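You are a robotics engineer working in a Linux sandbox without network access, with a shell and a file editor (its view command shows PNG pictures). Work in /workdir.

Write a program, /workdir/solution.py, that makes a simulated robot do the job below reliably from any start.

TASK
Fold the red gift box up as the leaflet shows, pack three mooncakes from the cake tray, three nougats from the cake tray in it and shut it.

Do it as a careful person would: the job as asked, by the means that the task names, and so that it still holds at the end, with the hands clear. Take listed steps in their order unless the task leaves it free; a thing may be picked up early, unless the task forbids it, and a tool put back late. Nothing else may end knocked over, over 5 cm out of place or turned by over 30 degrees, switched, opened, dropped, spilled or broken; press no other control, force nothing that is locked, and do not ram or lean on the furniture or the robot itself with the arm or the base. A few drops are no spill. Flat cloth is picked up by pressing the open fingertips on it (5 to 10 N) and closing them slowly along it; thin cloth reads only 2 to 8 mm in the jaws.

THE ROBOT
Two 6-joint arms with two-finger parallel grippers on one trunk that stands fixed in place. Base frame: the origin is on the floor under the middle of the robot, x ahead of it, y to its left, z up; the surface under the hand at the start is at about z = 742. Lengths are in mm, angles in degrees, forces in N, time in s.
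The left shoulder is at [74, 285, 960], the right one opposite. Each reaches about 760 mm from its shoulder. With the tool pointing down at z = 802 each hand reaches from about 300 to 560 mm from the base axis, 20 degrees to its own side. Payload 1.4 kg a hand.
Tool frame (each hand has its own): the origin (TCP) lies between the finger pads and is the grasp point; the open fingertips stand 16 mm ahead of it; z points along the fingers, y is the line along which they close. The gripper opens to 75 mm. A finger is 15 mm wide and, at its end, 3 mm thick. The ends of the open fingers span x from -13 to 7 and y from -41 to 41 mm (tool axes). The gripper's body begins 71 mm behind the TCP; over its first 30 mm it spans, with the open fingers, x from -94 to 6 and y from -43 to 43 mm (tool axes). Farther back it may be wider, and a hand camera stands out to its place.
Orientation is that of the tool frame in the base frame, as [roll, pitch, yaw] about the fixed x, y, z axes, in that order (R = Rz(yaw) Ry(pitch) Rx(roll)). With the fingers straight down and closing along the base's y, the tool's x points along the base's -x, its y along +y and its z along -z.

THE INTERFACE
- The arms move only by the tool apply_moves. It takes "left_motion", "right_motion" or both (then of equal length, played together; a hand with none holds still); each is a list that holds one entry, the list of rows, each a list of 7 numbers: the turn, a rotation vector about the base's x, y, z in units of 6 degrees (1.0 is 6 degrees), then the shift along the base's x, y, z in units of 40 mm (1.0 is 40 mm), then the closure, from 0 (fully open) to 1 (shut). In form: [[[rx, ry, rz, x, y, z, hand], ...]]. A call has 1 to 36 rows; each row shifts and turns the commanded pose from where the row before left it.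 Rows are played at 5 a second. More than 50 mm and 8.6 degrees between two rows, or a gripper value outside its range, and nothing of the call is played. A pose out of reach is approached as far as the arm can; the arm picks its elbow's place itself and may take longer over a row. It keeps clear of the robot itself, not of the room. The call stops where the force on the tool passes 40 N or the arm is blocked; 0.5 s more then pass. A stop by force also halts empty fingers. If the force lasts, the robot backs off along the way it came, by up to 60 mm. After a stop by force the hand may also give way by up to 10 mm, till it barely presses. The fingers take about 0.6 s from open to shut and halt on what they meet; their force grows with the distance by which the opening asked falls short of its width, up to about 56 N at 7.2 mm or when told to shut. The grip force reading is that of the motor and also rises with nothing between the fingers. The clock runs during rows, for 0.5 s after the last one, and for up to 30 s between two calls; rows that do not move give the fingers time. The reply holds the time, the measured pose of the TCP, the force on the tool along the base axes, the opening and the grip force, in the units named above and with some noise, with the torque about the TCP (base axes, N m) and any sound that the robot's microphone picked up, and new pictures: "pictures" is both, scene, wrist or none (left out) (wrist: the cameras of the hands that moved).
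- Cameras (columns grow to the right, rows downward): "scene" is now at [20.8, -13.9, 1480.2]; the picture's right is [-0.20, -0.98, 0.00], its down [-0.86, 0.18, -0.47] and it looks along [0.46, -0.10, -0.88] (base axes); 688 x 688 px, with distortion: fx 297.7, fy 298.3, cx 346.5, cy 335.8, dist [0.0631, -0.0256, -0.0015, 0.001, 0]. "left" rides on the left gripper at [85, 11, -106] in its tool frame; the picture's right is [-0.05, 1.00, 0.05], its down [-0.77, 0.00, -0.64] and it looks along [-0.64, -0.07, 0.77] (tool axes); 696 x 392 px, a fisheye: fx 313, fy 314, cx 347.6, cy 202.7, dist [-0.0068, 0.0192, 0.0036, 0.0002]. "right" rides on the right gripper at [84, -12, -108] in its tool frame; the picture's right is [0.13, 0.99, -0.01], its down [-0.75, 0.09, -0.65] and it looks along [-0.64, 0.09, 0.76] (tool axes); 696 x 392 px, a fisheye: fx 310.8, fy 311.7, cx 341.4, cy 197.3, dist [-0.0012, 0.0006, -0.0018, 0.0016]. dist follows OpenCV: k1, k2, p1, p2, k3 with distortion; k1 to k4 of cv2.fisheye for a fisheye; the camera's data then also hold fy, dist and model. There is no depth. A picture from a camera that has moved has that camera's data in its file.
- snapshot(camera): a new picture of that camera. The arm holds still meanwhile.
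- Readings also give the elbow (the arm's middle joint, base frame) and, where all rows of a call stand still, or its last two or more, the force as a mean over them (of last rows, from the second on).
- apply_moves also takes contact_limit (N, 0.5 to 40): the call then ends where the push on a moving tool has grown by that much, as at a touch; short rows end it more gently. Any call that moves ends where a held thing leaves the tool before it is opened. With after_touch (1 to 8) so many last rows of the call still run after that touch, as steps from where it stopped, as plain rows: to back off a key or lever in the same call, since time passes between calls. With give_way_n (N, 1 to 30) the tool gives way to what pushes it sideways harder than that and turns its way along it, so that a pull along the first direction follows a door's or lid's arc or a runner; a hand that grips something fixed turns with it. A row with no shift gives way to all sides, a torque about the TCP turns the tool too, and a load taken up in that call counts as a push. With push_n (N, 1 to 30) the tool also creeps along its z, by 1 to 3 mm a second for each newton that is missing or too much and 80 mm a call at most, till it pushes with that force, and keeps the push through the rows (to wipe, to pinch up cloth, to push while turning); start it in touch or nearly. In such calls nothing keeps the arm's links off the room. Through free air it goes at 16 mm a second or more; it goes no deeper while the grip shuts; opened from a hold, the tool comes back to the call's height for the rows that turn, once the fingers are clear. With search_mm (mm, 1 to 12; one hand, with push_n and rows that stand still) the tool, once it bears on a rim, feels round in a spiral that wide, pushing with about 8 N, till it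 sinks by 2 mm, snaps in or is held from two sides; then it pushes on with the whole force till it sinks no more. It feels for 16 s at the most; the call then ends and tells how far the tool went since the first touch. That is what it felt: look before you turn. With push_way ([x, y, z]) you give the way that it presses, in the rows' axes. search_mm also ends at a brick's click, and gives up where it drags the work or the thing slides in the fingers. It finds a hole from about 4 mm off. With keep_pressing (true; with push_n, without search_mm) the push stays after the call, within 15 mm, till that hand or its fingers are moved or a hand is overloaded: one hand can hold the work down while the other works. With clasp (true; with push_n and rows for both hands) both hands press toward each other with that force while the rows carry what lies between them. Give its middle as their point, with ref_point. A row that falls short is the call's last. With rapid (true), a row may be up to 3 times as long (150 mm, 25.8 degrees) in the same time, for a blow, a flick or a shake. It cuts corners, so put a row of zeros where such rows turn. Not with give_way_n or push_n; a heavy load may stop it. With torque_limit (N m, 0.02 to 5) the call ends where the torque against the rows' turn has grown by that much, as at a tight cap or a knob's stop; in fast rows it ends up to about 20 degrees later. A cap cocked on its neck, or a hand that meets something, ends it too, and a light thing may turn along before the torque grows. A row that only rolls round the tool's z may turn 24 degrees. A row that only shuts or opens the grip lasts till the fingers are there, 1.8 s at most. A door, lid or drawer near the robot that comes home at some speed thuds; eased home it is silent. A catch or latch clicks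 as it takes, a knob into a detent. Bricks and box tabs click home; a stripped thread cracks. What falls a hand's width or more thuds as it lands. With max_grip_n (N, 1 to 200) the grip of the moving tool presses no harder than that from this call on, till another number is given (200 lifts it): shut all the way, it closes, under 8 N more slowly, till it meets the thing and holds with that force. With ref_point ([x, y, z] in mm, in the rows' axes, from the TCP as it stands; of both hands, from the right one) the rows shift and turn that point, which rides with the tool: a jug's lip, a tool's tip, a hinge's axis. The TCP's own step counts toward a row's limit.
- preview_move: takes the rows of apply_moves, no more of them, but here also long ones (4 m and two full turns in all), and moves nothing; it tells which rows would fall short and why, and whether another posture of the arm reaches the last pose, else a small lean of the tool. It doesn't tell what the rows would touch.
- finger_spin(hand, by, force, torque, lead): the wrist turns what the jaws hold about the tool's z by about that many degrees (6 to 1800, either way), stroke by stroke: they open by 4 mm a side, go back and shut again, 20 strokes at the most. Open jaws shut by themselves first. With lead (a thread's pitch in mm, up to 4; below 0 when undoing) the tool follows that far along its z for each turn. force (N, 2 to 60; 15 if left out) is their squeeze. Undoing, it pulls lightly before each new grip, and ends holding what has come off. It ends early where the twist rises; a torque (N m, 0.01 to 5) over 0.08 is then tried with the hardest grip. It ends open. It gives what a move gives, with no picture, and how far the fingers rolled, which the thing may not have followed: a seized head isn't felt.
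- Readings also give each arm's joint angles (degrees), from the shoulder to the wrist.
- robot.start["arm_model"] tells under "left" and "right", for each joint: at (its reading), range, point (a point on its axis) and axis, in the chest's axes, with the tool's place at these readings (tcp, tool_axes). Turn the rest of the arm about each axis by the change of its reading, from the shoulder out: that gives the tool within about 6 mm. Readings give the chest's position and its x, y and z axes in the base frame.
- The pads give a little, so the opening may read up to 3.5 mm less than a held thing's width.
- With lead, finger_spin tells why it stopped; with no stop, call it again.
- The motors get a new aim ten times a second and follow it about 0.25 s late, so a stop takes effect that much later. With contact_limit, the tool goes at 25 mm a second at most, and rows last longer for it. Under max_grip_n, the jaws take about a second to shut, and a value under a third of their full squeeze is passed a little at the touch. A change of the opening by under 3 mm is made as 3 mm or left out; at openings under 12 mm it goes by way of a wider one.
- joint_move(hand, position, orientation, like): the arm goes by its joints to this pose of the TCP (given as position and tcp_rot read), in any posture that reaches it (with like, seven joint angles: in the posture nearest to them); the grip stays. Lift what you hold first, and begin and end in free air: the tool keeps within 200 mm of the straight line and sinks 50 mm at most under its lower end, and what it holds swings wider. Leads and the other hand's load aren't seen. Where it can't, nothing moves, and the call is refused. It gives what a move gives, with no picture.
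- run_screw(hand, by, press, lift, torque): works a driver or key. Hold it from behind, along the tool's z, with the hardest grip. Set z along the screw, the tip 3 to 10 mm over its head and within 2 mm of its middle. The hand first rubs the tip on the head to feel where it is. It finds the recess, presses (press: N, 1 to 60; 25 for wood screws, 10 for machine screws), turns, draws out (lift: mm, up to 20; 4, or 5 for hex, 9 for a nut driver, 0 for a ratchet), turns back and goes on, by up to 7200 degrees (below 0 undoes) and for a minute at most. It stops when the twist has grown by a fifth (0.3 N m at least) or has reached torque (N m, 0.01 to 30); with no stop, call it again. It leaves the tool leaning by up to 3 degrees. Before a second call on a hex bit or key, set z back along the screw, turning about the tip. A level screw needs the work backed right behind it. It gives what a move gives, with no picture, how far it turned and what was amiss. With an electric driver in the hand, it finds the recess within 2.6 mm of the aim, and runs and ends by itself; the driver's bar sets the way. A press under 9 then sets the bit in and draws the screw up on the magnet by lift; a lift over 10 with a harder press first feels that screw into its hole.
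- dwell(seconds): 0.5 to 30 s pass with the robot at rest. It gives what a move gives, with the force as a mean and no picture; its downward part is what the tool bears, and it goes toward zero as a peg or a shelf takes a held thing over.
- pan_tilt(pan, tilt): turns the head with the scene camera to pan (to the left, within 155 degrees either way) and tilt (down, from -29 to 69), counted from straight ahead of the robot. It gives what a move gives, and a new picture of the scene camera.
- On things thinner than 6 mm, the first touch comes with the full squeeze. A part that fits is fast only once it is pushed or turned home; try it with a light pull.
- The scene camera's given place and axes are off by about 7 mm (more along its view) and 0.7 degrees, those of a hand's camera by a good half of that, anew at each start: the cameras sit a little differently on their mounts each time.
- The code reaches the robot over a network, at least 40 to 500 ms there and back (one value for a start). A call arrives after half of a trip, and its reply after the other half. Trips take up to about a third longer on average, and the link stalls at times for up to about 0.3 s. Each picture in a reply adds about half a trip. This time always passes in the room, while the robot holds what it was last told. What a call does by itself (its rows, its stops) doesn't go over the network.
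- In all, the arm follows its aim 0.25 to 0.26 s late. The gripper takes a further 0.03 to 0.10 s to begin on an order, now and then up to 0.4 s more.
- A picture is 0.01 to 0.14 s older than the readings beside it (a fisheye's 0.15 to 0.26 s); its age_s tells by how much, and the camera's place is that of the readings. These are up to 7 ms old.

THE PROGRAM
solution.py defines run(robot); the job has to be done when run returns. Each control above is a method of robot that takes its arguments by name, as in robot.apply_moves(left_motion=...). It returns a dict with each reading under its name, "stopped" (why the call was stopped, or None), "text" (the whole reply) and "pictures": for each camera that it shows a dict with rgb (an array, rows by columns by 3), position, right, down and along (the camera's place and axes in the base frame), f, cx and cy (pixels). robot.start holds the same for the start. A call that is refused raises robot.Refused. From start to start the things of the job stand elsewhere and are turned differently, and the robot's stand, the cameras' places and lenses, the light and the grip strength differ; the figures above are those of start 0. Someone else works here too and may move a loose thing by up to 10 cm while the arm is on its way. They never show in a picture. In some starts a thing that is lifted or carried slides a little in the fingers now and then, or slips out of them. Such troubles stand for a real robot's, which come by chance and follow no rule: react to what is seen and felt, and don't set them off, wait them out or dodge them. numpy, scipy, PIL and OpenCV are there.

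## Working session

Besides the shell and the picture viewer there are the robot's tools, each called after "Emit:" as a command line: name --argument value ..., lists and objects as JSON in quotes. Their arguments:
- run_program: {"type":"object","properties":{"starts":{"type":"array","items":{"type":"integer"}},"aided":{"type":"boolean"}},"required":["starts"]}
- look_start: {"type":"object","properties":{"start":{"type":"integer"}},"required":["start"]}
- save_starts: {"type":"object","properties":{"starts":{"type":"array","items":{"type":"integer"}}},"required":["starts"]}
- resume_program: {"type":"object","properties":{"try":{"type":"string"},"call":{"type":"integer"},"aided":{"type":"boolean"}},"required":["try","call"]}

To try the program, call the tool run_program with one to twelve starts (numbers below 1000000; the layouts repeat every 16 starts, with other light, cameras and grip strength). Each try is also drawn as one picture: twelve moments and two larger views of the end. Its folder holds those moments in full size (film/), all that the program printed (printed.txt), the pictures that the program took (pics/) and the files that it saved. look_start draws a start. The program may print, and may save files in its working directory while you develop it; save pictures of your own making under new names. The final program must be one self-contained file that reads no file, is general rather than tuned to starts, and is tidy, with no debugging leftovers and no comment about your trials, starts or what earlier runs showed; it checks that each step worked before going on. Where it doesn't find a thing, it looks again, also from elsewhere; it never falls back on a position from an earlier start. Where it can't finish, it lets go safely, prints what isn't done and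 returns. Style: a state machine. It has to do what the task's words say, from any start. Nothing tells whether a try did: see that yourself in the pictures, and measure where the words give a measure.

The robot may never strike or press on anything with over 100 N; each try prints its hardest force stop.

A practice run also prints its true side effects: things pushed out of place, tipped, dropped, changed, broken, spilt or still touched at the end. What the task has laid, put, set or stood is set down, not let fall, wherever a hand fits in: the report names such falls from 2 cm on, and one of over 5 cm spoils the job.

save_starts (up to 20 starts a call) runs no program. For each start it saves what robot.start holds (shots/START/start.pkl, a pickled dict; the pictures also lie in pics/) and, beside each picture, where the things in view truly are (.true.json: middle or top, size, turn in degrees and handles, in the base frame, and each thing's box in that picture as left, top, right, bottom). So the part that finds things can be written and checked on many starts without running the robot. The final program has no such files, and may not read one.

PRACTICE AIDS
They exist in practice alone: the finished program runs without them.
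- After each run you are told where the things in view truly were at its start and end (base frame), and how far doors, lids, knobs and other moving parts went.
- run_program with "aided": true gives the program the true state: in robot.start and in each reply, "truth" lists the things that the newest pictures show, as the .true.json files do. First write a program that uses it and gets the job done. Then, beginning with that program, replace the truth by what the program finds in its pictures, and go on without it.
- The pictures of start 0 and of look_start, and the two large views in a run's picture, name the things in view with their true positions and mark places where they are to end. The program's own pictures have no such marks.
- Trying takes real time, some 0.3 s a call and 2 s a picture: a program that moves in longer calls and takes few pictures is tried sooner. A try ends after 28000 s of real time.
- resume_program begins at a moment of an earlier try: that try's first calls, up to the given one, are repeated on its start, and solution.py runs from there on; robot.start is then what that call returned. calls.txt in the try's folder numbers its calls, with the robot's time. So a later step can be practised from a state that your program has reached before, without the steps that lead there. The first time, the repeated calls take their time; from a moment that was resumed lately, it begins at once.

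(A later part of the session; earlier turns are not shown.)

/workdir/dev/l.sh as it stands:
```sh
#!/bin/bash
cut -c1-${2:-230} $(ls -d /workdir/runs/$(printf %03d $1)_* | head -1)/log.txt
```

```bash
cd /workdir && dev/l.sh 41 | grep -v 'w75$\|~~'
```

```text
   plan left [0, -1, 7, 0] 9 hold (-120, 0) (45, 12, 0) 4
#28 l[165.4 -1.4 17.8] F(0 -0 0) w0 r[-124.0 0.9 19.0] F(-1 0 -0) w0
#29 r[-123.4 -3.9 -1.7] F(-1 4 18) w0
#30 l[146.8 1.2 -3.1] F(14 -2 2) w0 r[-123.8 -5.0 -1.2] F(-4 4 19) w0 rgb=(390, 137, 744, -6, 0)
#31 l[146.7 1.0 9.0] F(13 -0 -2) w0 r[-123.9 -5.0 -1.2] F(-5 3 19) w0 rgb=(390, 137, 747, -6, 2) ls=2 rs=4
#32 l[166.0 0.8 11.9] F(-8 3 0) w0 r[-126.2 -5.3 -1.9] F(-2 1 19) w0 rgb=(390, 137, 744, -6, 0) ls=0 rs=1
#33 l[146.6 1.0 -4.1] F(10 -0 7) w0 r[-123.9 -5.2 -1.2] F(-5 3 20) w0 rgb=(389, 137, 744, -6, 0)
#34 l[136.4 -0.3 39.6] F(17 -2 1) w0 r[-127.8 -6.1 -1.4] F(-3 3 20) w0 rgb=(385, 136, 758, -6, 8) ls=8 rs=12 fw=2 bw=2
#37 l[141.0 1.2 29.7] F(-4 2 1) w0 r[-129.4 -6.2 -1.9] F(-2 0 20) w0 rgb=(386, 136, 744, -6, 0) ls=0 rs=1 fw=0 bw=0
#38 r[-129.8 -6.9 12.2] F(-0 0 -1) w0
#39 l[140.0 0.1 73.7] F(0 -0 -1) w0 r[-129.1 -7.1 44.8] F(-0 -1 -2) w0 !right hand out of reach, approached as far as the arm can: row 2 (row 2: the arm would meet the other arm; short by 29.0 mm and 0.0 degrees)
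('right side',FLOOR_SPOTS+[(-120,y) for y in (-45,0,45)],132); SPY.mark('rs')
  File "solution.py", line 890, in fold_flat_panel
    self.survey(name)
  File "solution.py", line 778, in survey
    self.stand_back()
  File "solution.py", line 774, in stand_back
    self.arms.travel(self.headroom, **goals)
  File "solution.py", line 639, in travel
    self.move(48, 1, **{hand: [routes[hand][step[hand]] for step in timings[i, j][1]] for hand in goals})
  File "solution.py", line 604, in move
    raise Trouble(self.reading["stopped"] or "a hand fell short of its goal")
<run_path>.Trouble: a hand fell short of its goal

== end @39 t=96
```

```bash
cd /workdir && ls runs/017_start0 runs/015_start0 | head -20; cut -c1-200 runs/015_start0/printed.txt | head -24;  cut -c1-200 runs/017_start0/printed.txt | head -16
```

```text
runs/015_start0:
calls.txt
film
film.png
log.txt
out.pkl
pics
printed.txt
solution.py

runs/017_start0:
calls.txt
film
film.png
log.txt
out.pkl
pics
printed.txt
solution.py
```

```bash
cd /workdir && ls && wc -l src/*.py dev/*.py && ls runs | tail -5
```

```text
dev
pics
runs
shots
solution.py
src
start0
tmp
  259 src/a_geometry.py
  265 src/b_sight.py
  128 src/c_arms.py
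  255 src/d_job.py
    9 dev/b.py
   26 dev/col.py
   19 dev/colfit.py
   16 dev/e1.py
    9 dev/e2.py
    6 dev/e3.py
   25 dev/e4.py
   20 dev/e5.py
   33 dev/fake.py
   16 dev/feas.py
   53 dev/fit0.py
   62 dev/harness.py
   91 dev/lib0.py
   11 dev/mk.py
   30 dev/p.py
   18 dev/s.py
   19 dev/t.py
   24 dev/v.py
 1394 total
037_start0
038_start0
039_start0
040_start0
041_start0
```

```bash
cd /workdir && cat src/a_geometry.py
```

```text
"""Fold a flat gift box as its leaflet shows, pack the cakes in it and shut it.

Lengths are in mm, angles in degrees and forces in N. Poses are 4 x 4 matrices;
the pose of a hand is that of the point midway between its fingertips.
"""
import re
from collections import namedtuple

import cv2
import numpy as np
from scipy.optimize import least_squares
from scipy.spatial.transform import Rotation

# ---------------------------------------------------------------- geometry

X, Y, Z = np.eye(3)


def turn(axis, degrees):
    return cv2.Rodrigues(np.asarray(axis, float) * np.radians(degrees))[0]


def frame(rotation=np.eye(3), origin=(0, 0, 0)):
    pose = np.eye(4)
    pose[:3, :3], pose[:3, 3] = rotation, origin
    return pose


def about(point, axis, degrees):
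    rotation = turn(axis, degrees)
    return frame(rotation, point - rotation @ point)


def shifted(pose, shift):
    return frame(pose[:3, :3], pose[:3, 3] + shift)


def apply(pose, points):
    return np.asarray(points, float) @ pose[:3, :3].T + pose[:3, 3]


def between(start, end):
    """The turn (a rotation vector) and the shift from one pose to another."""
    rotation = Rotation.from_matrix(end[:3, :3] @ start[:3, :3].T)
    return rotation.as_rotvec(degrees=True), end[:3, 3] - start[:3, 3]


def length(vectors):
    return np.linalg.norm(vectors, axis=-1)


def unit(vectors):
    return vectors / np.maximum(length(vectors), 1e-9)[..., None]


def heading(degrees):
    return turn(Z, degrees) @ X


def bearing(vector):
    return np.degrees(np.arctan2(vector[1], vector[0]))


def wrapped(degrees, period=360):
    return (degrees + period / 2) % period - period / 2


# ---------------------------------------------------------------- the arms

HANDS = {"left": 1, "right": -1}
FOOT = {hand: np.array([60.0, 300 * side, 960]) for hand, side in HANDS.items()}
TIP = frame(origin=(2, 0, 16))
JOINT_RANGE = np.array([[-148, 173], [-88, 118], [14, 175], [-88, 88], [2, 178], [-118, 118]])
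JOINT_STIFFNESS = np.array([310, 310, 310, 9.4, 9.4, 9.4]) * 1000 * np.pi / 180  # N mm per degree


def attitude(yaw, pitch=0, roll=0):
    """Fingers down with the camera trailing behind `yaw`; pitch points them ahead, roll to the left."""
    return turn(Z, yaw) @ turn(Y, -pitch) @ turn(X, roll) @ np.diag([-1.0, 1, -1])


def azimuth(hand, point):
    return bearing(point - FOOT[hand])


class Posture:
    """The joints of an arm that put its fingertips at a pose."""

    def __init__(self, hand, pose):
        side, foot, tool = HANDS[hand], FOOT[hand], pose[:3, :3]
        wrist = apply(pose, (-46, 0, -182.5))
        aim = azimuth(hand, wrist)
        out, across = heading(aim), heading(aim + 90)
        link = unit(tool[:, 2] - across * (tool[:, 2] @ across))
        shoulder, knuckle = foot + 20 * out, wrist - 74 * link
        span = knuckle - shoulder
        stretch = (span @ span - 264 ** 2 - 252.2 ** 2) / (2 * 264 * 252.2)
        bend = np.arccos(np.clip(stretch, -1, 1))
        lift = np.arctan2(span @ out, span[2]) - np.arctan2(252.2 * np.sin(bend), 264 + 252.2 * np.cos(bend))
        elbow = shoulder + 264 * (out * np.sin(lift) + Z * np.cos(lift))
        slope = np.arctan2(link @ out, link[2]) % (2 * np.pi)
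        swing = np.cross(across, link)
        spin = np.arctan2(np.cross(swing, tool[:, 0]) @ tool[:, 2], swing @ tool[:, 0])
        lift, bend, slope, lean, spin = np.degrees([lift, bend, slope, np.arcsin(tool[:, 2] @ across), spin])
        self.angles = np.array([-side * aim, lift, bend + 13.8, slope - lift - bend - 13.8,
                                90 + side * lean, -side * spin])
        self.margin = -90 * stretch if stretch > 1 else np.min([self.angles - JOINT_RANGE[:, 0],
                                                                JOINT_RANGE[:, 1] - self.angles])
        self.pose = pose
        self.points = np.array([foot, shoulder, elbow, knuckle, wrist, wrist])
        self.axes = np.array([Z, across, across, across, swing, tool[:, 2]])

    def displacement(self, offsets):
        """The motion of the hand when each joint turns by its offset."""
        return np.linalg.multi_dot([about(*joint) for joint in zip(self.points, self.axes, offsets)])

    def torques(self, point, force):
        return (np.cross(point - self.points, force) * self.axes).sum(1)

    def led(self, force):
        """The pose to ask of the soft joints so that the fingertips push with a force."""
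        return self.displacement(self.torques(self.pose[:3, 3], force) / JOINT_STIFFNESS) @ self.pose

    def weight(self):
        """The torque of the arm's own weight on each joint, in N m."""
        hand = self.torques(apply(self.pose, (-35, 0, -110)), -10 * Z)
        wrist = self.torques(self.points[3], -10 * Z) * [1, 1, 1, 0, 0, 0]
        elbow = self.torques(self.points[2], -12 * Z) * [1, 1, 0, 0, 0, 0]
        return (hand + wrist + elbow) / 1000

    def balls(self, opening):
        """Balls (x, y, z, radius) that cover fingers, hand, camera, wrist and forearm, in this order."""
        half = opening / 2
        pair = np.array([(0, half + 2, -8, 8), (-10, half + 2, -28, 14), (-12, half + 6, -55, 18),
                         (-45, half + 6, -65, 18), (-17, max(22, half), -85, 24), (-70, max(22, half), -85, 24)])
        hand = np.r_[np.stack([pair, pair * (1, -1, 1, 1)], 1).reshape(-1, 4),
                     [(-46, 0, -120, 33), (-46, 0, -150, 33), (25, 0, -135, 16), (85, 0, -128, 26)]]
        elbow, knuckle, wrist = self.points[2:5]
        arm = np.r_[[wrist - 66 * self.axes[4], wrist, (wrist + knuckle) / 2], np.linspace(knuckle, elbow + 40 * Z, 7)]
        return np.r_[np.c_[apply(self.pose, hand[:, :3]), hand[:, 3]], np.c_[arm, [39, 40, 46, 48, 42, 40, 42, 52, 62, 62]]]


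def gap(balls, others):
    return (length(balls[:, None, :3] - others[:, :3]) - balls[:, None, 3] - others[:, 3]).min(initial=99)


def deck_gap(balls):
    """The room between an arm and the deck on which the arms stand."""
    return (np.hypot(np.maximum(balls[:, 0] - 150, 0), np.maximum(balls[:, 2] - 895, 0)) - balls[:, 3]).min()


# ---------------------------------------------------------------- the box

# The flat blank in the box frame: the origin is in the middle of the floor, x points to the
# right side and y to the lid. The first two corners of an outline are the ends of its crease.
CARD = 3.0
Panel = namedtuple("Panel", "parent corners hinge outward")


def make_panels():
    outlines = {
        "floor": (None, [(-101.5, -86.5), (101.5, -86.5), (101.5, 86.7), (-101.5, 86.7)]),
        "front wall": ("floor", [(-103, -86.5), (103, -86.5), (103, -139.6), (-103, -139.6)]),
        "wall top": ("front wall", [(-100, -139.6), (100, -139.6), (100, -146.4), (-100, -146.4)]),
        "inner wall": ("wall top", [(-99, -146.4), (99, -146.4), (96.5, -196), (-96.5, -196)]),
        "back wall": ("floor", [(-103, 86.7), (103, 86.7), (103, 140), (-103, 140)]),
        "lid": ("back wall", [(-97, 140), (97, 140), (97, 303), (-97, 303)]),
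        "lid flap": ("lid", [(-90, 303), (90, 303), (80, 347), (-80, 347)]),
    }
    ear = np.array([(104, 83.3), (152.5, 83.3), (152.5, 122.5), (142.5, 142.5), (104, 142.5)])
    wall = np.array([(101.5, -84), (101.5, 84), (154.5, 84), (154.5, -84)])
    wing = np.array([(97, 295.5), (97, 146.5), (112, 155), (126, 171), (141, 196), (141, 279)])
    for side, sign in (("left", -1), ("right", 1)):
        outlines[side + " side"] = ("floor", wall * (sign, 1))
        outlines[side + " front ear"] = (side + " side", ear * (sign, -1))
        outlines[side + " back ear"] = (side + " side", ear * (sign, 1))
        outlines[side + " lid wing"] = ("lid", wing * (sign, 1))
    panels = {}
    for name, (parent, outline) in outlines.items():
        corners = np.c_[outline, np.zeros(len(outline))]
        hinge = corners[:2].mean(0)
        normal = unit(np.cross(corners[1] - corners[0], Z))
        panels[name] = Panel(parent, corners, hinge, normal * np.sign(normal @ (corners[2] - hinge)))
    return panels


PANELS = make_panels()
FOLDS = list(PANELS)[1:]


def panel_poses(box, angles):
    """For each panel, the pose that takes the flat blank to where that panel is."""
    poses = {"floor": box}
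    for name in FOLDS:
        parent, _, hinge, outward = PANELS[name]
        poses[name] = poses[parent] @ about(hinge, np.cross(outward, Z), angles[name])
    return poses


def carried_by(fold, name):
    return name is not None and (name == fold or carried_by(fold, PANELS[name].parent))


def borders(corners):
    """The start, the end and the outward normal of each border of a convex outline."""
    ends = np.roll(corners, -1, 0)
    normals = unit(np.cross(ends - corners, Z))
    return corners, ends, normals * np.sign(normals[0] @ (corners[0] - corners.mean(0)))


def make_marks():
    """Points along all borders: their panel, place and outward normal, and whether the card is cut there."""
    marks = []
    for index, (name, panel) in enumerate(PANELS.items()):
        creases = [other.hinge for key, other in PANELS.items() if name in (key, other.parent)]
        for start, end, normal in zip(*borders(panel.corners)):
            cut = all(abs((hinge - start) @ normal) > 1 for hinge in creases)
            for share in np.linspace(0, 1, int(length(end - start) / 5) + 2)[1:-1]:
                marks.append((index, start + share * (end - start), normal, cut))
    return [np.array(column) for column in zip(*marks)]


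MARK_PANEL, MARK_PLACE, MARK_NORMAL, MARK_CUT = make_marks()
BORDERS = [borders(panel.corners) for panel in PANELS.values()]
OUTLINE = np.concatenate([panel.corners for panel in PANELS.values()])
CARRIES = np.array([[carried_by(fold, name) for fold in FOLDS] for name in PANELS])


def standing(poses):
    """Small balls along the borders of all panels that stand up from the table."""
    points = np.concatenate([apply(pose, MARK_PLACE[MARK_PANEL == index][::3])
                             for index, pose in enumerate(poses.values())])
    points = points[points[:, 2] > poses["floor"][2, 3] + 10]
    return np.c_[points, np.full(len(points), CARD)]


class Crease:
    """A crease in the room, with the ways in which its panel points and moves at each angle."""

    def __init__(self, poses, name):
        panel = PANELS[name]
        pose = poses[panel.parent]
        self.middle = apply(pose, panel.hinge)
        self.flat, self.normal = pose[:3, :3] @ panel.outward, pose[:3, 2]
        self.axis = np.cross(self.flat, self.normal)
        self.span = length(panel.corners[1] - panel.corners[0])
        self.depth = ((panel.corners - panel.hinge) @ panel.outward).max()

    def radial(self, angle):
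        return turn(self.axis, angle) @ self.flat

    def onward(self, angle):
        return self.radial(angle + 90)

    def push(self, angle, radius):
        """The force that bends the crease this far."""
        return self.onward(angle) * 0.014 * self.span * (11 + angle - 0.6 * max(angle - 35, 0)) / radius
```

```bash
cd /workdir && cat src/c_arms.py
```

```text
# ---------------------------------------------------------------- moving

OPEN = 75.0
Goal = namedtuple("Goal", "pose opening force", defaults=(None, np.zeros(3)))


class Trouble(Exception):
    """A step did not go as planned."""


def other(hand):
    return "right" if hand == "left" else "left"


def leaning(hand, point, degrees, toward=0):
    """The turn that tilts downward fingers away from their arm's foot, or `toward` degrees left of that."""
    return turn(heading(azimuth(hand, point) + toward - 90), degrees)


def within_reach(hand, pose):
    """The pose, with the fingers leaning outward as far as the arm needs."""
    for _ in range(15):
        posture = Posture(hand, pose)
        if posture.angles[2] > 30 and posture.angles[3] < 80:
            break
        pose = about(pose[:3, 3], posture.axes[1], -3) @ pose
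    return pose


class Arms:
    """Moves the hands to true poses, and leads the soft joints so that they give a wanted force."""

    def __init__(self, robot, belief):
        self.robot, self.belief, self.reading = robot, belief, robot.start
        self.command = {hand: self.read(hand) for hand in HANDS}
        self.opening = {hand: self.width(hand) for hand in HANDS}

    def read(self, hand):
        rotation = Rotation.from_euler("xyz", self.reading[hand + "_tcp_rot"], degrees=True)
        return frame(rotation.as_matrix(), self.reading[hand + "_position"]) @ TIP

    def pose(self, hand):
        return self.belief.arm_error(hand, Posture(hand, self.read(hand))) @ self.read(hand)

    def tip(self, hand):
        return self.pose(hand)[:3, 3]

    def width(self, hand):
        return self.reading[hand + "_gripper_width"]

    def aim(self, hand, goal):
        pose = goal.pose
        for _ in range(2):
            pose = np.linalg.inv(self.belief.arm_error(hand, Posture(hand, pose))) @ goal.pose
        return Posture(hand, pose).led(goal.force)

    def move(self, step=40.0, settle=0, options=(), **paths):
        """Take hands through lists of goals, `step` mm a row; tell why that was stopped, if it was."""
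        track = {hand: [(self.command[hand], self.opening[hand])] for hand in paths}
        for goals in zip(*paths.values()):
            legs = {hand: between(track[hand][-1][0], self.aim(hand, goal)) for hand, goal in zip(paths, goals)}
            count = int(max(max(length(spin) / 8, length(shift) / step) for spin, shift in legs.values())) + 1
            for (hand, (spin, shift)), goal in zip(legs.items(), goals):
                pose, opening = track[hand][-1]
                change = 0 if goal.opening is None else goal.opening - opening
                track[hand] += [(frame(turn(spin, share) @ pose[:3, :3], pose[:3, 3] + share * shift),
                                 opening + share * change) for share in np.arange(1, count + 1) / count]
        for points in track.values():
            points += points[-1:] * settle
        for first in range(0, len(points) - 1, 36):
            parts = {hand: points[first:first + 37] for hand, points in track.items()}
            motions = {hand + "_motion": [list(map(self.row, part, part[1:]))] for hand, part in parts.items()}
            self.reading = self.robot.apply_moves(**motions, **dict(options))
            short = {hand: int(row) for hand, row in re.findall(r"(\w+) hand out of reach.*?row (\d+)", self.reading["text"])}
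            for hand, part in parts.items():
                self.command[hand], self.opening[hand] = part[min(short.values(), default=-1) - (hand in short)]
            if self.reading["stopped"] and not short:
                self.command = {hand: self.read(hand) for hand in HANDS}
            if self.reading["stopped"] or short:
                raise Trouble(self.reading["stopped"] or "a hand fell short of its goal")

    @staticmethod
    def row(start, end):
        spin, shift = between(*(pose @ np.linalg.inv(TIP) for pose, _ in (start, end)))
        return np.r_[spin / 6, shift / 40, np.clip(1 - end[1] / OPEN, 0, 1)].tolist()

    def route(self, hand, goal, height):
        """Goals that take a hand up to a height, across, and down; it turns at the end that is on its own side."""
        start, end = (within_reach(hand, shifted(pose, Z * max(height - pose[2, 3], 0)))
                      for pose in (self.pose(hand), goal.pose))
        yaws = [bearing(posture.axes[1]) - 90 + HANDS[hand] * posture.angles[5]
                for posture in (Posture(hand, start), Posture(hand, end))]
        lean, shift = between(*(frame(turn(Z, -yaw) @ pose[:3, :3], pose[:3, 3]) for yaw, pose in zip(yaws, (start, end))))
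        goals = []
        for share in np.linspace(0, 1, 9):
            turned = np.clip(2 * share - (shift[1] * HANDS[hand] > 0), 0, 1)
            spin = turn(Z, np.interp(turned, (0, 1), yaws)) @ turn(lean, turned) @ turn(Z, -yaws[0])
            pose = within_reach(hand, frame(spin @ start[:3, :3], start[:3, 3] + share * shift))
            if 0 < share < 1:
                pose = shifted(pose, X * max(20 - deck_gap(Posture(hand, pose).balls(OPEN)), 0))
            goals.append(Goal(pose, np.interp(share, (0, 1), (self.opening[hand], goal.opening))))
        return goals + [goal]

    def travel(self, height, **goals):
        """Take hands over a height to their goals; one waits where it would come near the other."""
        routes = {hand: [Goal(self.pose(hand), self.opening[hand])] for hand in HANDS}
        for hand, goal in goals.items():
            routes[hand] += self.route(hand, goal, height)
        left, right = ([Posture(hand, goal.pose).balls(goal.opening) for goal in routes[hand]] for hand in HANDS)
        timings = {(0, 0): (25, [])}
        for i, j in list(np.ndindex(len(left), len(right)))[1:]:
            room, steps = max((timings[key] for key in ((i - 1, j - 1), (i - 1, j), (i, j - 1)) if key in timings),
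                              key=lambda timing: timing[0] - 0.5 * len(timing[1]))
            timings[i, j] = min(room, gap(left[i], right[j])), steps + [dict(left=i, right=j)]
        self.move(48, 1, **{hand: [routes[hand][step[hand]] for step in timings[i, j][1]] for hand in goals})
        for hand in goals:  # rows are relative, so in free air their sum is drawn toward the reading
            spin, shift = between(self.command[hand], self.read(hand))
            lost = length(spin) > 2.5 or length(shift) > 10
            self.command[hand] = self.read(hand) if lost else shifted(self.command[hand], 0.25 * shift)

    def wait(self, seconds):
        self.reading = self.robot.dwell(seconds=seconds)

    def view(self, camera):
        picture = self.robot.snapshot(camera=camera)["pictures"][camera]
        return View(camera, picture, {hand: Posture(hand, self.read(hand)) for hand in HANDS})
```

```bash
cd /workdir && cat src/d_job.py
```

```text
# ---------------------------------------------------------------- choosing how to work

HOLD = 18
AJAR = 10
Way = namedtuple("Way", "cost hand goals choice")
Grip = namedtuple("Grip", "along side roll pitch")
Stance = namedtuple("Stance", "spin lean toward")
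STANCES = [Stance(spin, *lean) for spin in (-95, -45, 0, 45, 95) for lean in ((0, 0), (12, 0), (24, 0), (20, -60), (20, 60))]
FINGER_END = np.array([(x, sign * y, z) for x, y, z in ((5, 3, 0), (-5, 3, 0), (5, 5, -14), (-13, 5, -14)) for sign in (1, -1)])


def reachable(way, obstacles=None):
    """The way with a cost for its lack of room, and the balls that its arm sweeps; None if it is out of reach."""
    margins, balls, room = [], [], 99
    for goal in way.goals:
        posture = Posture(way.hand, goal.pose)
        if posture.margin < 5:
            return None
        margins.append(posture.margin)
        balls.append(posture.balls(goal.opening))
        if obstacles is not None:
            room = min(room, gap(balls[-1], obstacles))
        if length(goal.force) > 2:  # the robot also judges the pose that is asked of it
            posture = Posture(way.hand, posture.led(goal.force))
            margins.append(posture.margin)
            balls.append(posture.balls(goal.opening)[8:])
    balls = np.concatenate(balls)
    room = min(room, deck_gap(balls) - 10)
    if room < 2 or min(margins) < 5:
        return None
    return way._replace(cost=way.cost + 1.5 * max(18 - min(margins), 0) + max(15 - room, 0)), balls


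def cheapest(ways, count, obstacles=None):
    options = filter(None, (reachable(way, obstacles) for way in ways))
    return sorted(options, key=lambda option: option[0].cost)[:count]


def peg(hand, stance, point):
    """The pose of shut fingers that are used as a peg."""
    return frame(leaning(hand, point, stance.lean, stance.toward) @ attitude(azimuth(hand, point) + stance.spin), point)


def presses(hand, boxes, spots, load):
    """The ways to keep the shut fingertips on a spot of the box frame while the box takes these poses."""
    ways = []
    for spot in spots:
        for stance in STANCES:
            goals = [Goal(peg(hand, stance, apply(box, (*spot, CARD / 2))), 0, -load * Z) for box in boxes]
            stretch = max(60 - Posture(hand, goals[0].pose).angles[2], 0)  # a stretched arm misreads forces
            ways.append(Way(0.3 * stance.lean + 0.02 * abs(stance.spin) + 0.02 * load * stretch, hand, goals, (spot, stance)))
    return ways


def pair_up(strokes, box, spots, obstacles):
    """The best stroke of one hand together with the best way for the other to hold the card down."""
    pairs = []
    for hand in HANDS:
        options = cheapest([way for way in strokes if way.hand == hand], 30)
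        holds = cheapest(presses(other(hand), [box], spots, HOLD), 999, obstacles) if options else []
        for stroke, swept in options:
            goal = stroke.goals[1]
            for hold, balls in holds:
                lever = np.cross(goal.pose[:3, 3] - hold.goals[0].pose[:3, 3], goal.force)[2]
                room = gap(swept, balls)
                if room > 20:
                    pairs.append((stroke.cost + hold.cost + 0.04 * abs(lever) + max(45 - room, 0), stroke, hold))
    if not pairs:
        raise Trouble("the hands have no room to work together")
    return min(pairs, key=lambda pair: pair[0])[1:]


def edge_attitude(crease, grip, angle):
    """Shut fingers with their flat side to a panel; their lean toward the crease wanes as it rises."""
    roll = grip.roll * np.interp(angle, (0, 110), (1, 0))
    return turn(crease.axis, roll) @ attitude(bearing(crease.axis * grip.side), grip.pitch)


def on_panel(crease, grip, angle, start=0.0, effort=1.0):
    """The goal of fingertips that raise a panel from `start` by its cut edge and then push it over from behind."""
    drop = np.interp(angle, (50, 85), (np.clip(crease.depth * np.sin(np.radians(start)), 0, 11), 11))
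    edge = crease.middle + grip.along * crease.axis + crease.depth * crease.radial(angle)
    point = edge - drop * crease.radial(max(angle, 90)) + 3 * crease.flat - CARD / 2 * crease.onward(angle)
    force = crease.push(angle, crease.depth - 8) - np.interp(angle, (20, 40, 65), (9.5, 4, 0)) * crease.radial(angle)
    return Goal(frame(edge_attitude(crease, grip, angle), point), 0, effort * force)


def beside_panel(crease, grip, start):
    goal = on_panel(crease, grip, start, start, 0)
    return goal._replace(pose=shifted(goal.pose, 8 * crease.flat))


def on_ear(crease, hand, stance, angle, effort=1.0):
    """The goal of fingertips that sweep an upright ear round."""
    pose = peg(hand, stance, crease.middle + 9 * crease.axis * np.sign(crease.axis[2]) + 37 * crease.radial(angle))
    ahead = (FINGER_END @ pose[:3, :3].T @ crease.onward(angle)).max() + CARD / 2
    return Goal(shifted(pose, 4 * pose[:3, 0] @ crease.radial(angle) * crease.radial(angle) - ahead * crease.onward(angle)), 0,
                effort * crease.push(max(angle, -11), 37))


# ---------------------------------------------------------------- the job

class Job:
    def __init__(self, robot):
        self.belief = Belief()
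        self.arms = Arms(robot, self.belief)

    @property
    def table(self):
        return self.belief.box[2, 3] - CARD / 2

    @property
    def headroom(self):
        return standing(self.belief.poses())[:, 2].max(initial=self.table + 40) + 25

    def stand_back(self):
        goals = {}
        for hand, place in (("left", (270, 430)), ("right", (270, -200))):
            place = np.r_[place, self.table + 170]
            aim = bearing(apply(self.belief.box, (0, 50, 0)) - place)
            goals[hand] = Goal(within_reach(hand, frame(attitude(np.clip(aim, -60, 70)), place)), OPEN)
        self.arms.travel(self.headroom, **goals)

    def survey(self, *folds):
        """Look where the box is and how far these creases are bent."""
        self.stand_back()
        self.views = [self.arms.view(camera) for camera in ("scene", *HANDS)]
        self.belief.expect_box(self.belief.box, 5)
        for name in folds:
            self.belief.find_fold(self.views, name, np.arange(0, 130, 4.0))
            say("   scan", name, self.belief.angles[name])
        self.belief.update(self.views)

    def find_blank(self):
        arms, belief = self.arms, self.belief
        belief.mean[2] = TABLE_HEIGHT
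        arms.travel(960, left=Goal(frame(attitude(60, 15), (200, 560, 980)), OPEN),
                    right=Goal(frame(attitude(-40, 15), (250, -500, 980)), OPEN))
        view = arms.view("scene")
        pose, share = view.flat_blank()
        belief.expect_box(pose, 0)
        belief.update([view])
        for hand in HANDS:
            for reach, spin, height in ((300, 0, 190), (400, -70, 110), (400, 70, 110), (430, 0, 70)):
                foot = np.array([60, 300 * HANDS[hand], self.table + height])
                aim = bearing(belief.box[:3, 3] - foot)
                place = foot + min(length(belief.box[:3, 3] - foot), reach + 80) * heading(aim) - 60 * heading(aim + spin)
                arms.travel(0, **{hand: Goal(within_reach(hand, frame(attitude(aim + spin), place)), OPEN)})
                view = arms.view(hand)
                if hand in belief.mount or belief.find_mount(view):
                    belief.update([view])
            self.stand_back()

    def slide(self, target, spots):
        """Drag the card over the table: with one fingertip, or with two far apart to turn it."""
        arms, start = self.arms, self.belief.box
        spin, shift = between(start, target)
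        boxes = [frame(turn(spin, share) @ start[:3, :3], start[:3, 3] + share * shift) for share in np.linspace(0, 1, 4)]
        obstacles = standing(self.belief.poses())
        options = {hand: cheapest(presses(hand, boxes, spots, 7), 999) for hand in HANDS}
        if length(spin) < 1:
            teams = [(way.cost + length(np.subtract(way.choice[0], (0, 60))), [way]) for hand in HANDS for way, _ in options[hand]]
        else:
            teams = [(left.cost + right.cost - 0.2 * length(np.subtract(left.choice[0], right.choice[0])), [left, right])
                     for left, swept in options["left"] for right, balls in options["right"]
                     if length(np.subtract(left.choice[0], right.choice[0])) > 190 and gap(swept, balls) > 15]
        team = min(teams, key=lambda team: team[0])[1]
        say("   slide", [(way.hand, way.choice) for way in team])
        arms.travel(self.headroom, **{way.hand: Goal(shifted(way.goals[0].pose, 15 * Z), 0) for way in team})
        paths = {}
        for way in team:
            poses = [goal.pose for goal in way.goals]
            pulls = [3 * unit(after[:3, 3] - before[:3, 3]) for before, after in zip(poses[:1] + poses, poses)]
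            paths[way.hand] = [Goal(pose, 0, pull - 7 * Z) for pose, pull in zip(poses, pulls)]
        arms.move(12, **paths)
        arms.move(12, **{hand: [path[-1]._replace(pose=shifted(path[-1].pose, (path[-1].pose[:3, 3] - arms.tip(hand)) * (1, 1, 0)))]
                         for hand, path in paths.items()})
        ends = {hand: arms.pose(hand) for hand in paths}
        arms.move(12, **{hand: [Goal(end), Goal(shifted(end, 20 * Z))] for hand, end in ends.items()})
        self.belief.expect_box(target, 10)
        self.survey()

    def team_up(self, strokes, spots, *states):
        """Choose a stroke, hold the card down with one hand and bring the other over the stroke's start."""
        obstacles = np.concatenate([standing(self.belief.poses(state)) for state in ({}, *states)])
        stroke, self.hold = pair_up(strokes, self.belief.box, spots, obstacles)
        say("   plan", stroke.hand, [round(float(c)) for c in stroke.choice if np.ndim(c) == 0], "%.0f" % stroke.cost, "hold", self.hold.choice[0], self.hold.choice[1][:], "%.0f" % self.hold.cost)
        self.actor, spot = stroke.hand, self.hold.goals[0].pose
        self.arms.travel(self.headroom, **{way.hand: Goal(shifted(way.goals[0].pose, 15 * Z), way.goals[0].opening)
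                                           for way in (stroke, self.hold)})
        self.arms.move(6, **{self.hold.hand: [Goal(spot), Goal(spot, 0, -HOLD * Z)]})
        return stroke

    def stroke(self, goals, step=8, settle=0):
        """Move the working hand while the holding hand takes up its push."""
        spot = self.hold.goals[0].pose
        braces = [Goal(spot, 0, -HOLD * Z - goal.force * (0.35, 0.35, 0)) for goal in goals]
        self.arms.move(step, settle, **{self.actor: goals, self.hold.hand: braces})
        return self.arms.tip(self.actor)

    def let_go(self):
        spot = self.arms.pose(self.hold.hand)
        self.arms.move(10, **{self.hold.hand: [Goal(spot), Goal(shifted(spot, 15 * Z))]})

    def bite(self, crease, grip, start):
        """Set the fingertips on the table beside a panel and press them against its cut edge."""
        beside, edge = beside_panel(crease, grip, start), on_panel(crease, grip, start, start)
        self.stroke([beside] + [beside._replace(force=-6 * Z)] * 2 + [edge._replace(force=edge.force - 4 * Z)] * 3, 40)

    def prise(self, crease, grip):
        """Jerk a flat panel ajar, before the fingertips can creep off its cut edge."""
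        raised, beside = on_panel(crease, grip, 15), beside_panel(crease, grip, 0)
        for _ in range(3):
            self.bite(crease, grip, 0)
            held = (raised.pose[:3, 3] - self.stroke([raised], 40)) @ crease.flat < 25
            self.stroke([beside._replace(pose=shifted(beside.pose, 13 * Z))], 25)
            if held:
                return
        raise Trouble("the fingertips slipped off the card's edge")

    def fold_flat_panel(self, name, spots, target):
        crease, start = Crease(self.belief.poses(), name), max(self.belief.angles[name], 0)
        ways = [Way(0.1 * abs(along) + roll + 0.4 * abs(pitch), hand,
                    [beside_panel(crease, grip, start), on_panel(crease, grip, start), on_panel(crease, grip, 90), on_panel(crease, grip, target)], grip)
                for hand in HANDS for along in crease.span * np.array([-0.2, 0, 0.2]) for side in (1, -1)
                for roll in (0, 7, 14) for pitch in (-10, 0, 12) for grip in [Grip(along, side, roll, pitch)]]
        grip = self.team_up(ways, spots, {name: 90}, {name: target}).choice
        if start < 25:
            self.prise(crease, grip)
            start = AJAR
            self.bite(crease, grip, start)
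        self.stroke([on_panel(crease, grip, angle, start) for angle in np.linspace(start + 10, target, 12)], 40, 2)
        self.arms.view(self.actor)
        self.arms.wait(8)
        self.stroke([on_panel(crease, grip, angle, 90, 0) for angle in np.linspace(target - 15, 0.4 * target, 5)], 12)
        self.belief.expect_fold(name, 0.58 * target)
        self.let_go()
        self.survey(name)

    def fold_ear(self, name, target=135):
        side = PANELS[name].parent
        crease, start = Crease(self.belief.poses(), name), self.belief.angles[name] - 25
        ways = [Way(0.5 * stance.lean, hand, [on_ear(crease, hand, stance, angle) for angle in np.linspace(start, target, 4)], stance)
                for hand in HANDS for stance in STANCES]
        _, hand, _, stance = self.team_up(ways, FLOOR_SPOTS, {name: 90}, {name: target})
        self.stroke([on_ear(crease, hand, stance, angle) for angle in np.linspace(start, target, 14)], 12, 2)
        self.arms.view(self.actor)
        self.arms.wait(6)
        self.stroke([on_ear(crease, hand, stance, angle, 0) for angle in np.linspace(target - 15, 0.4 * target, 5)], 15)
        self.belief.expect_fold(name, 0.58 * target)
        self.let_go()
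        self.survey(side, name)


FLOOR_SPOTS = [(x, y) for x in (-70, -35, 0, 35, 70) for y in (-45, 0, 45)]
```

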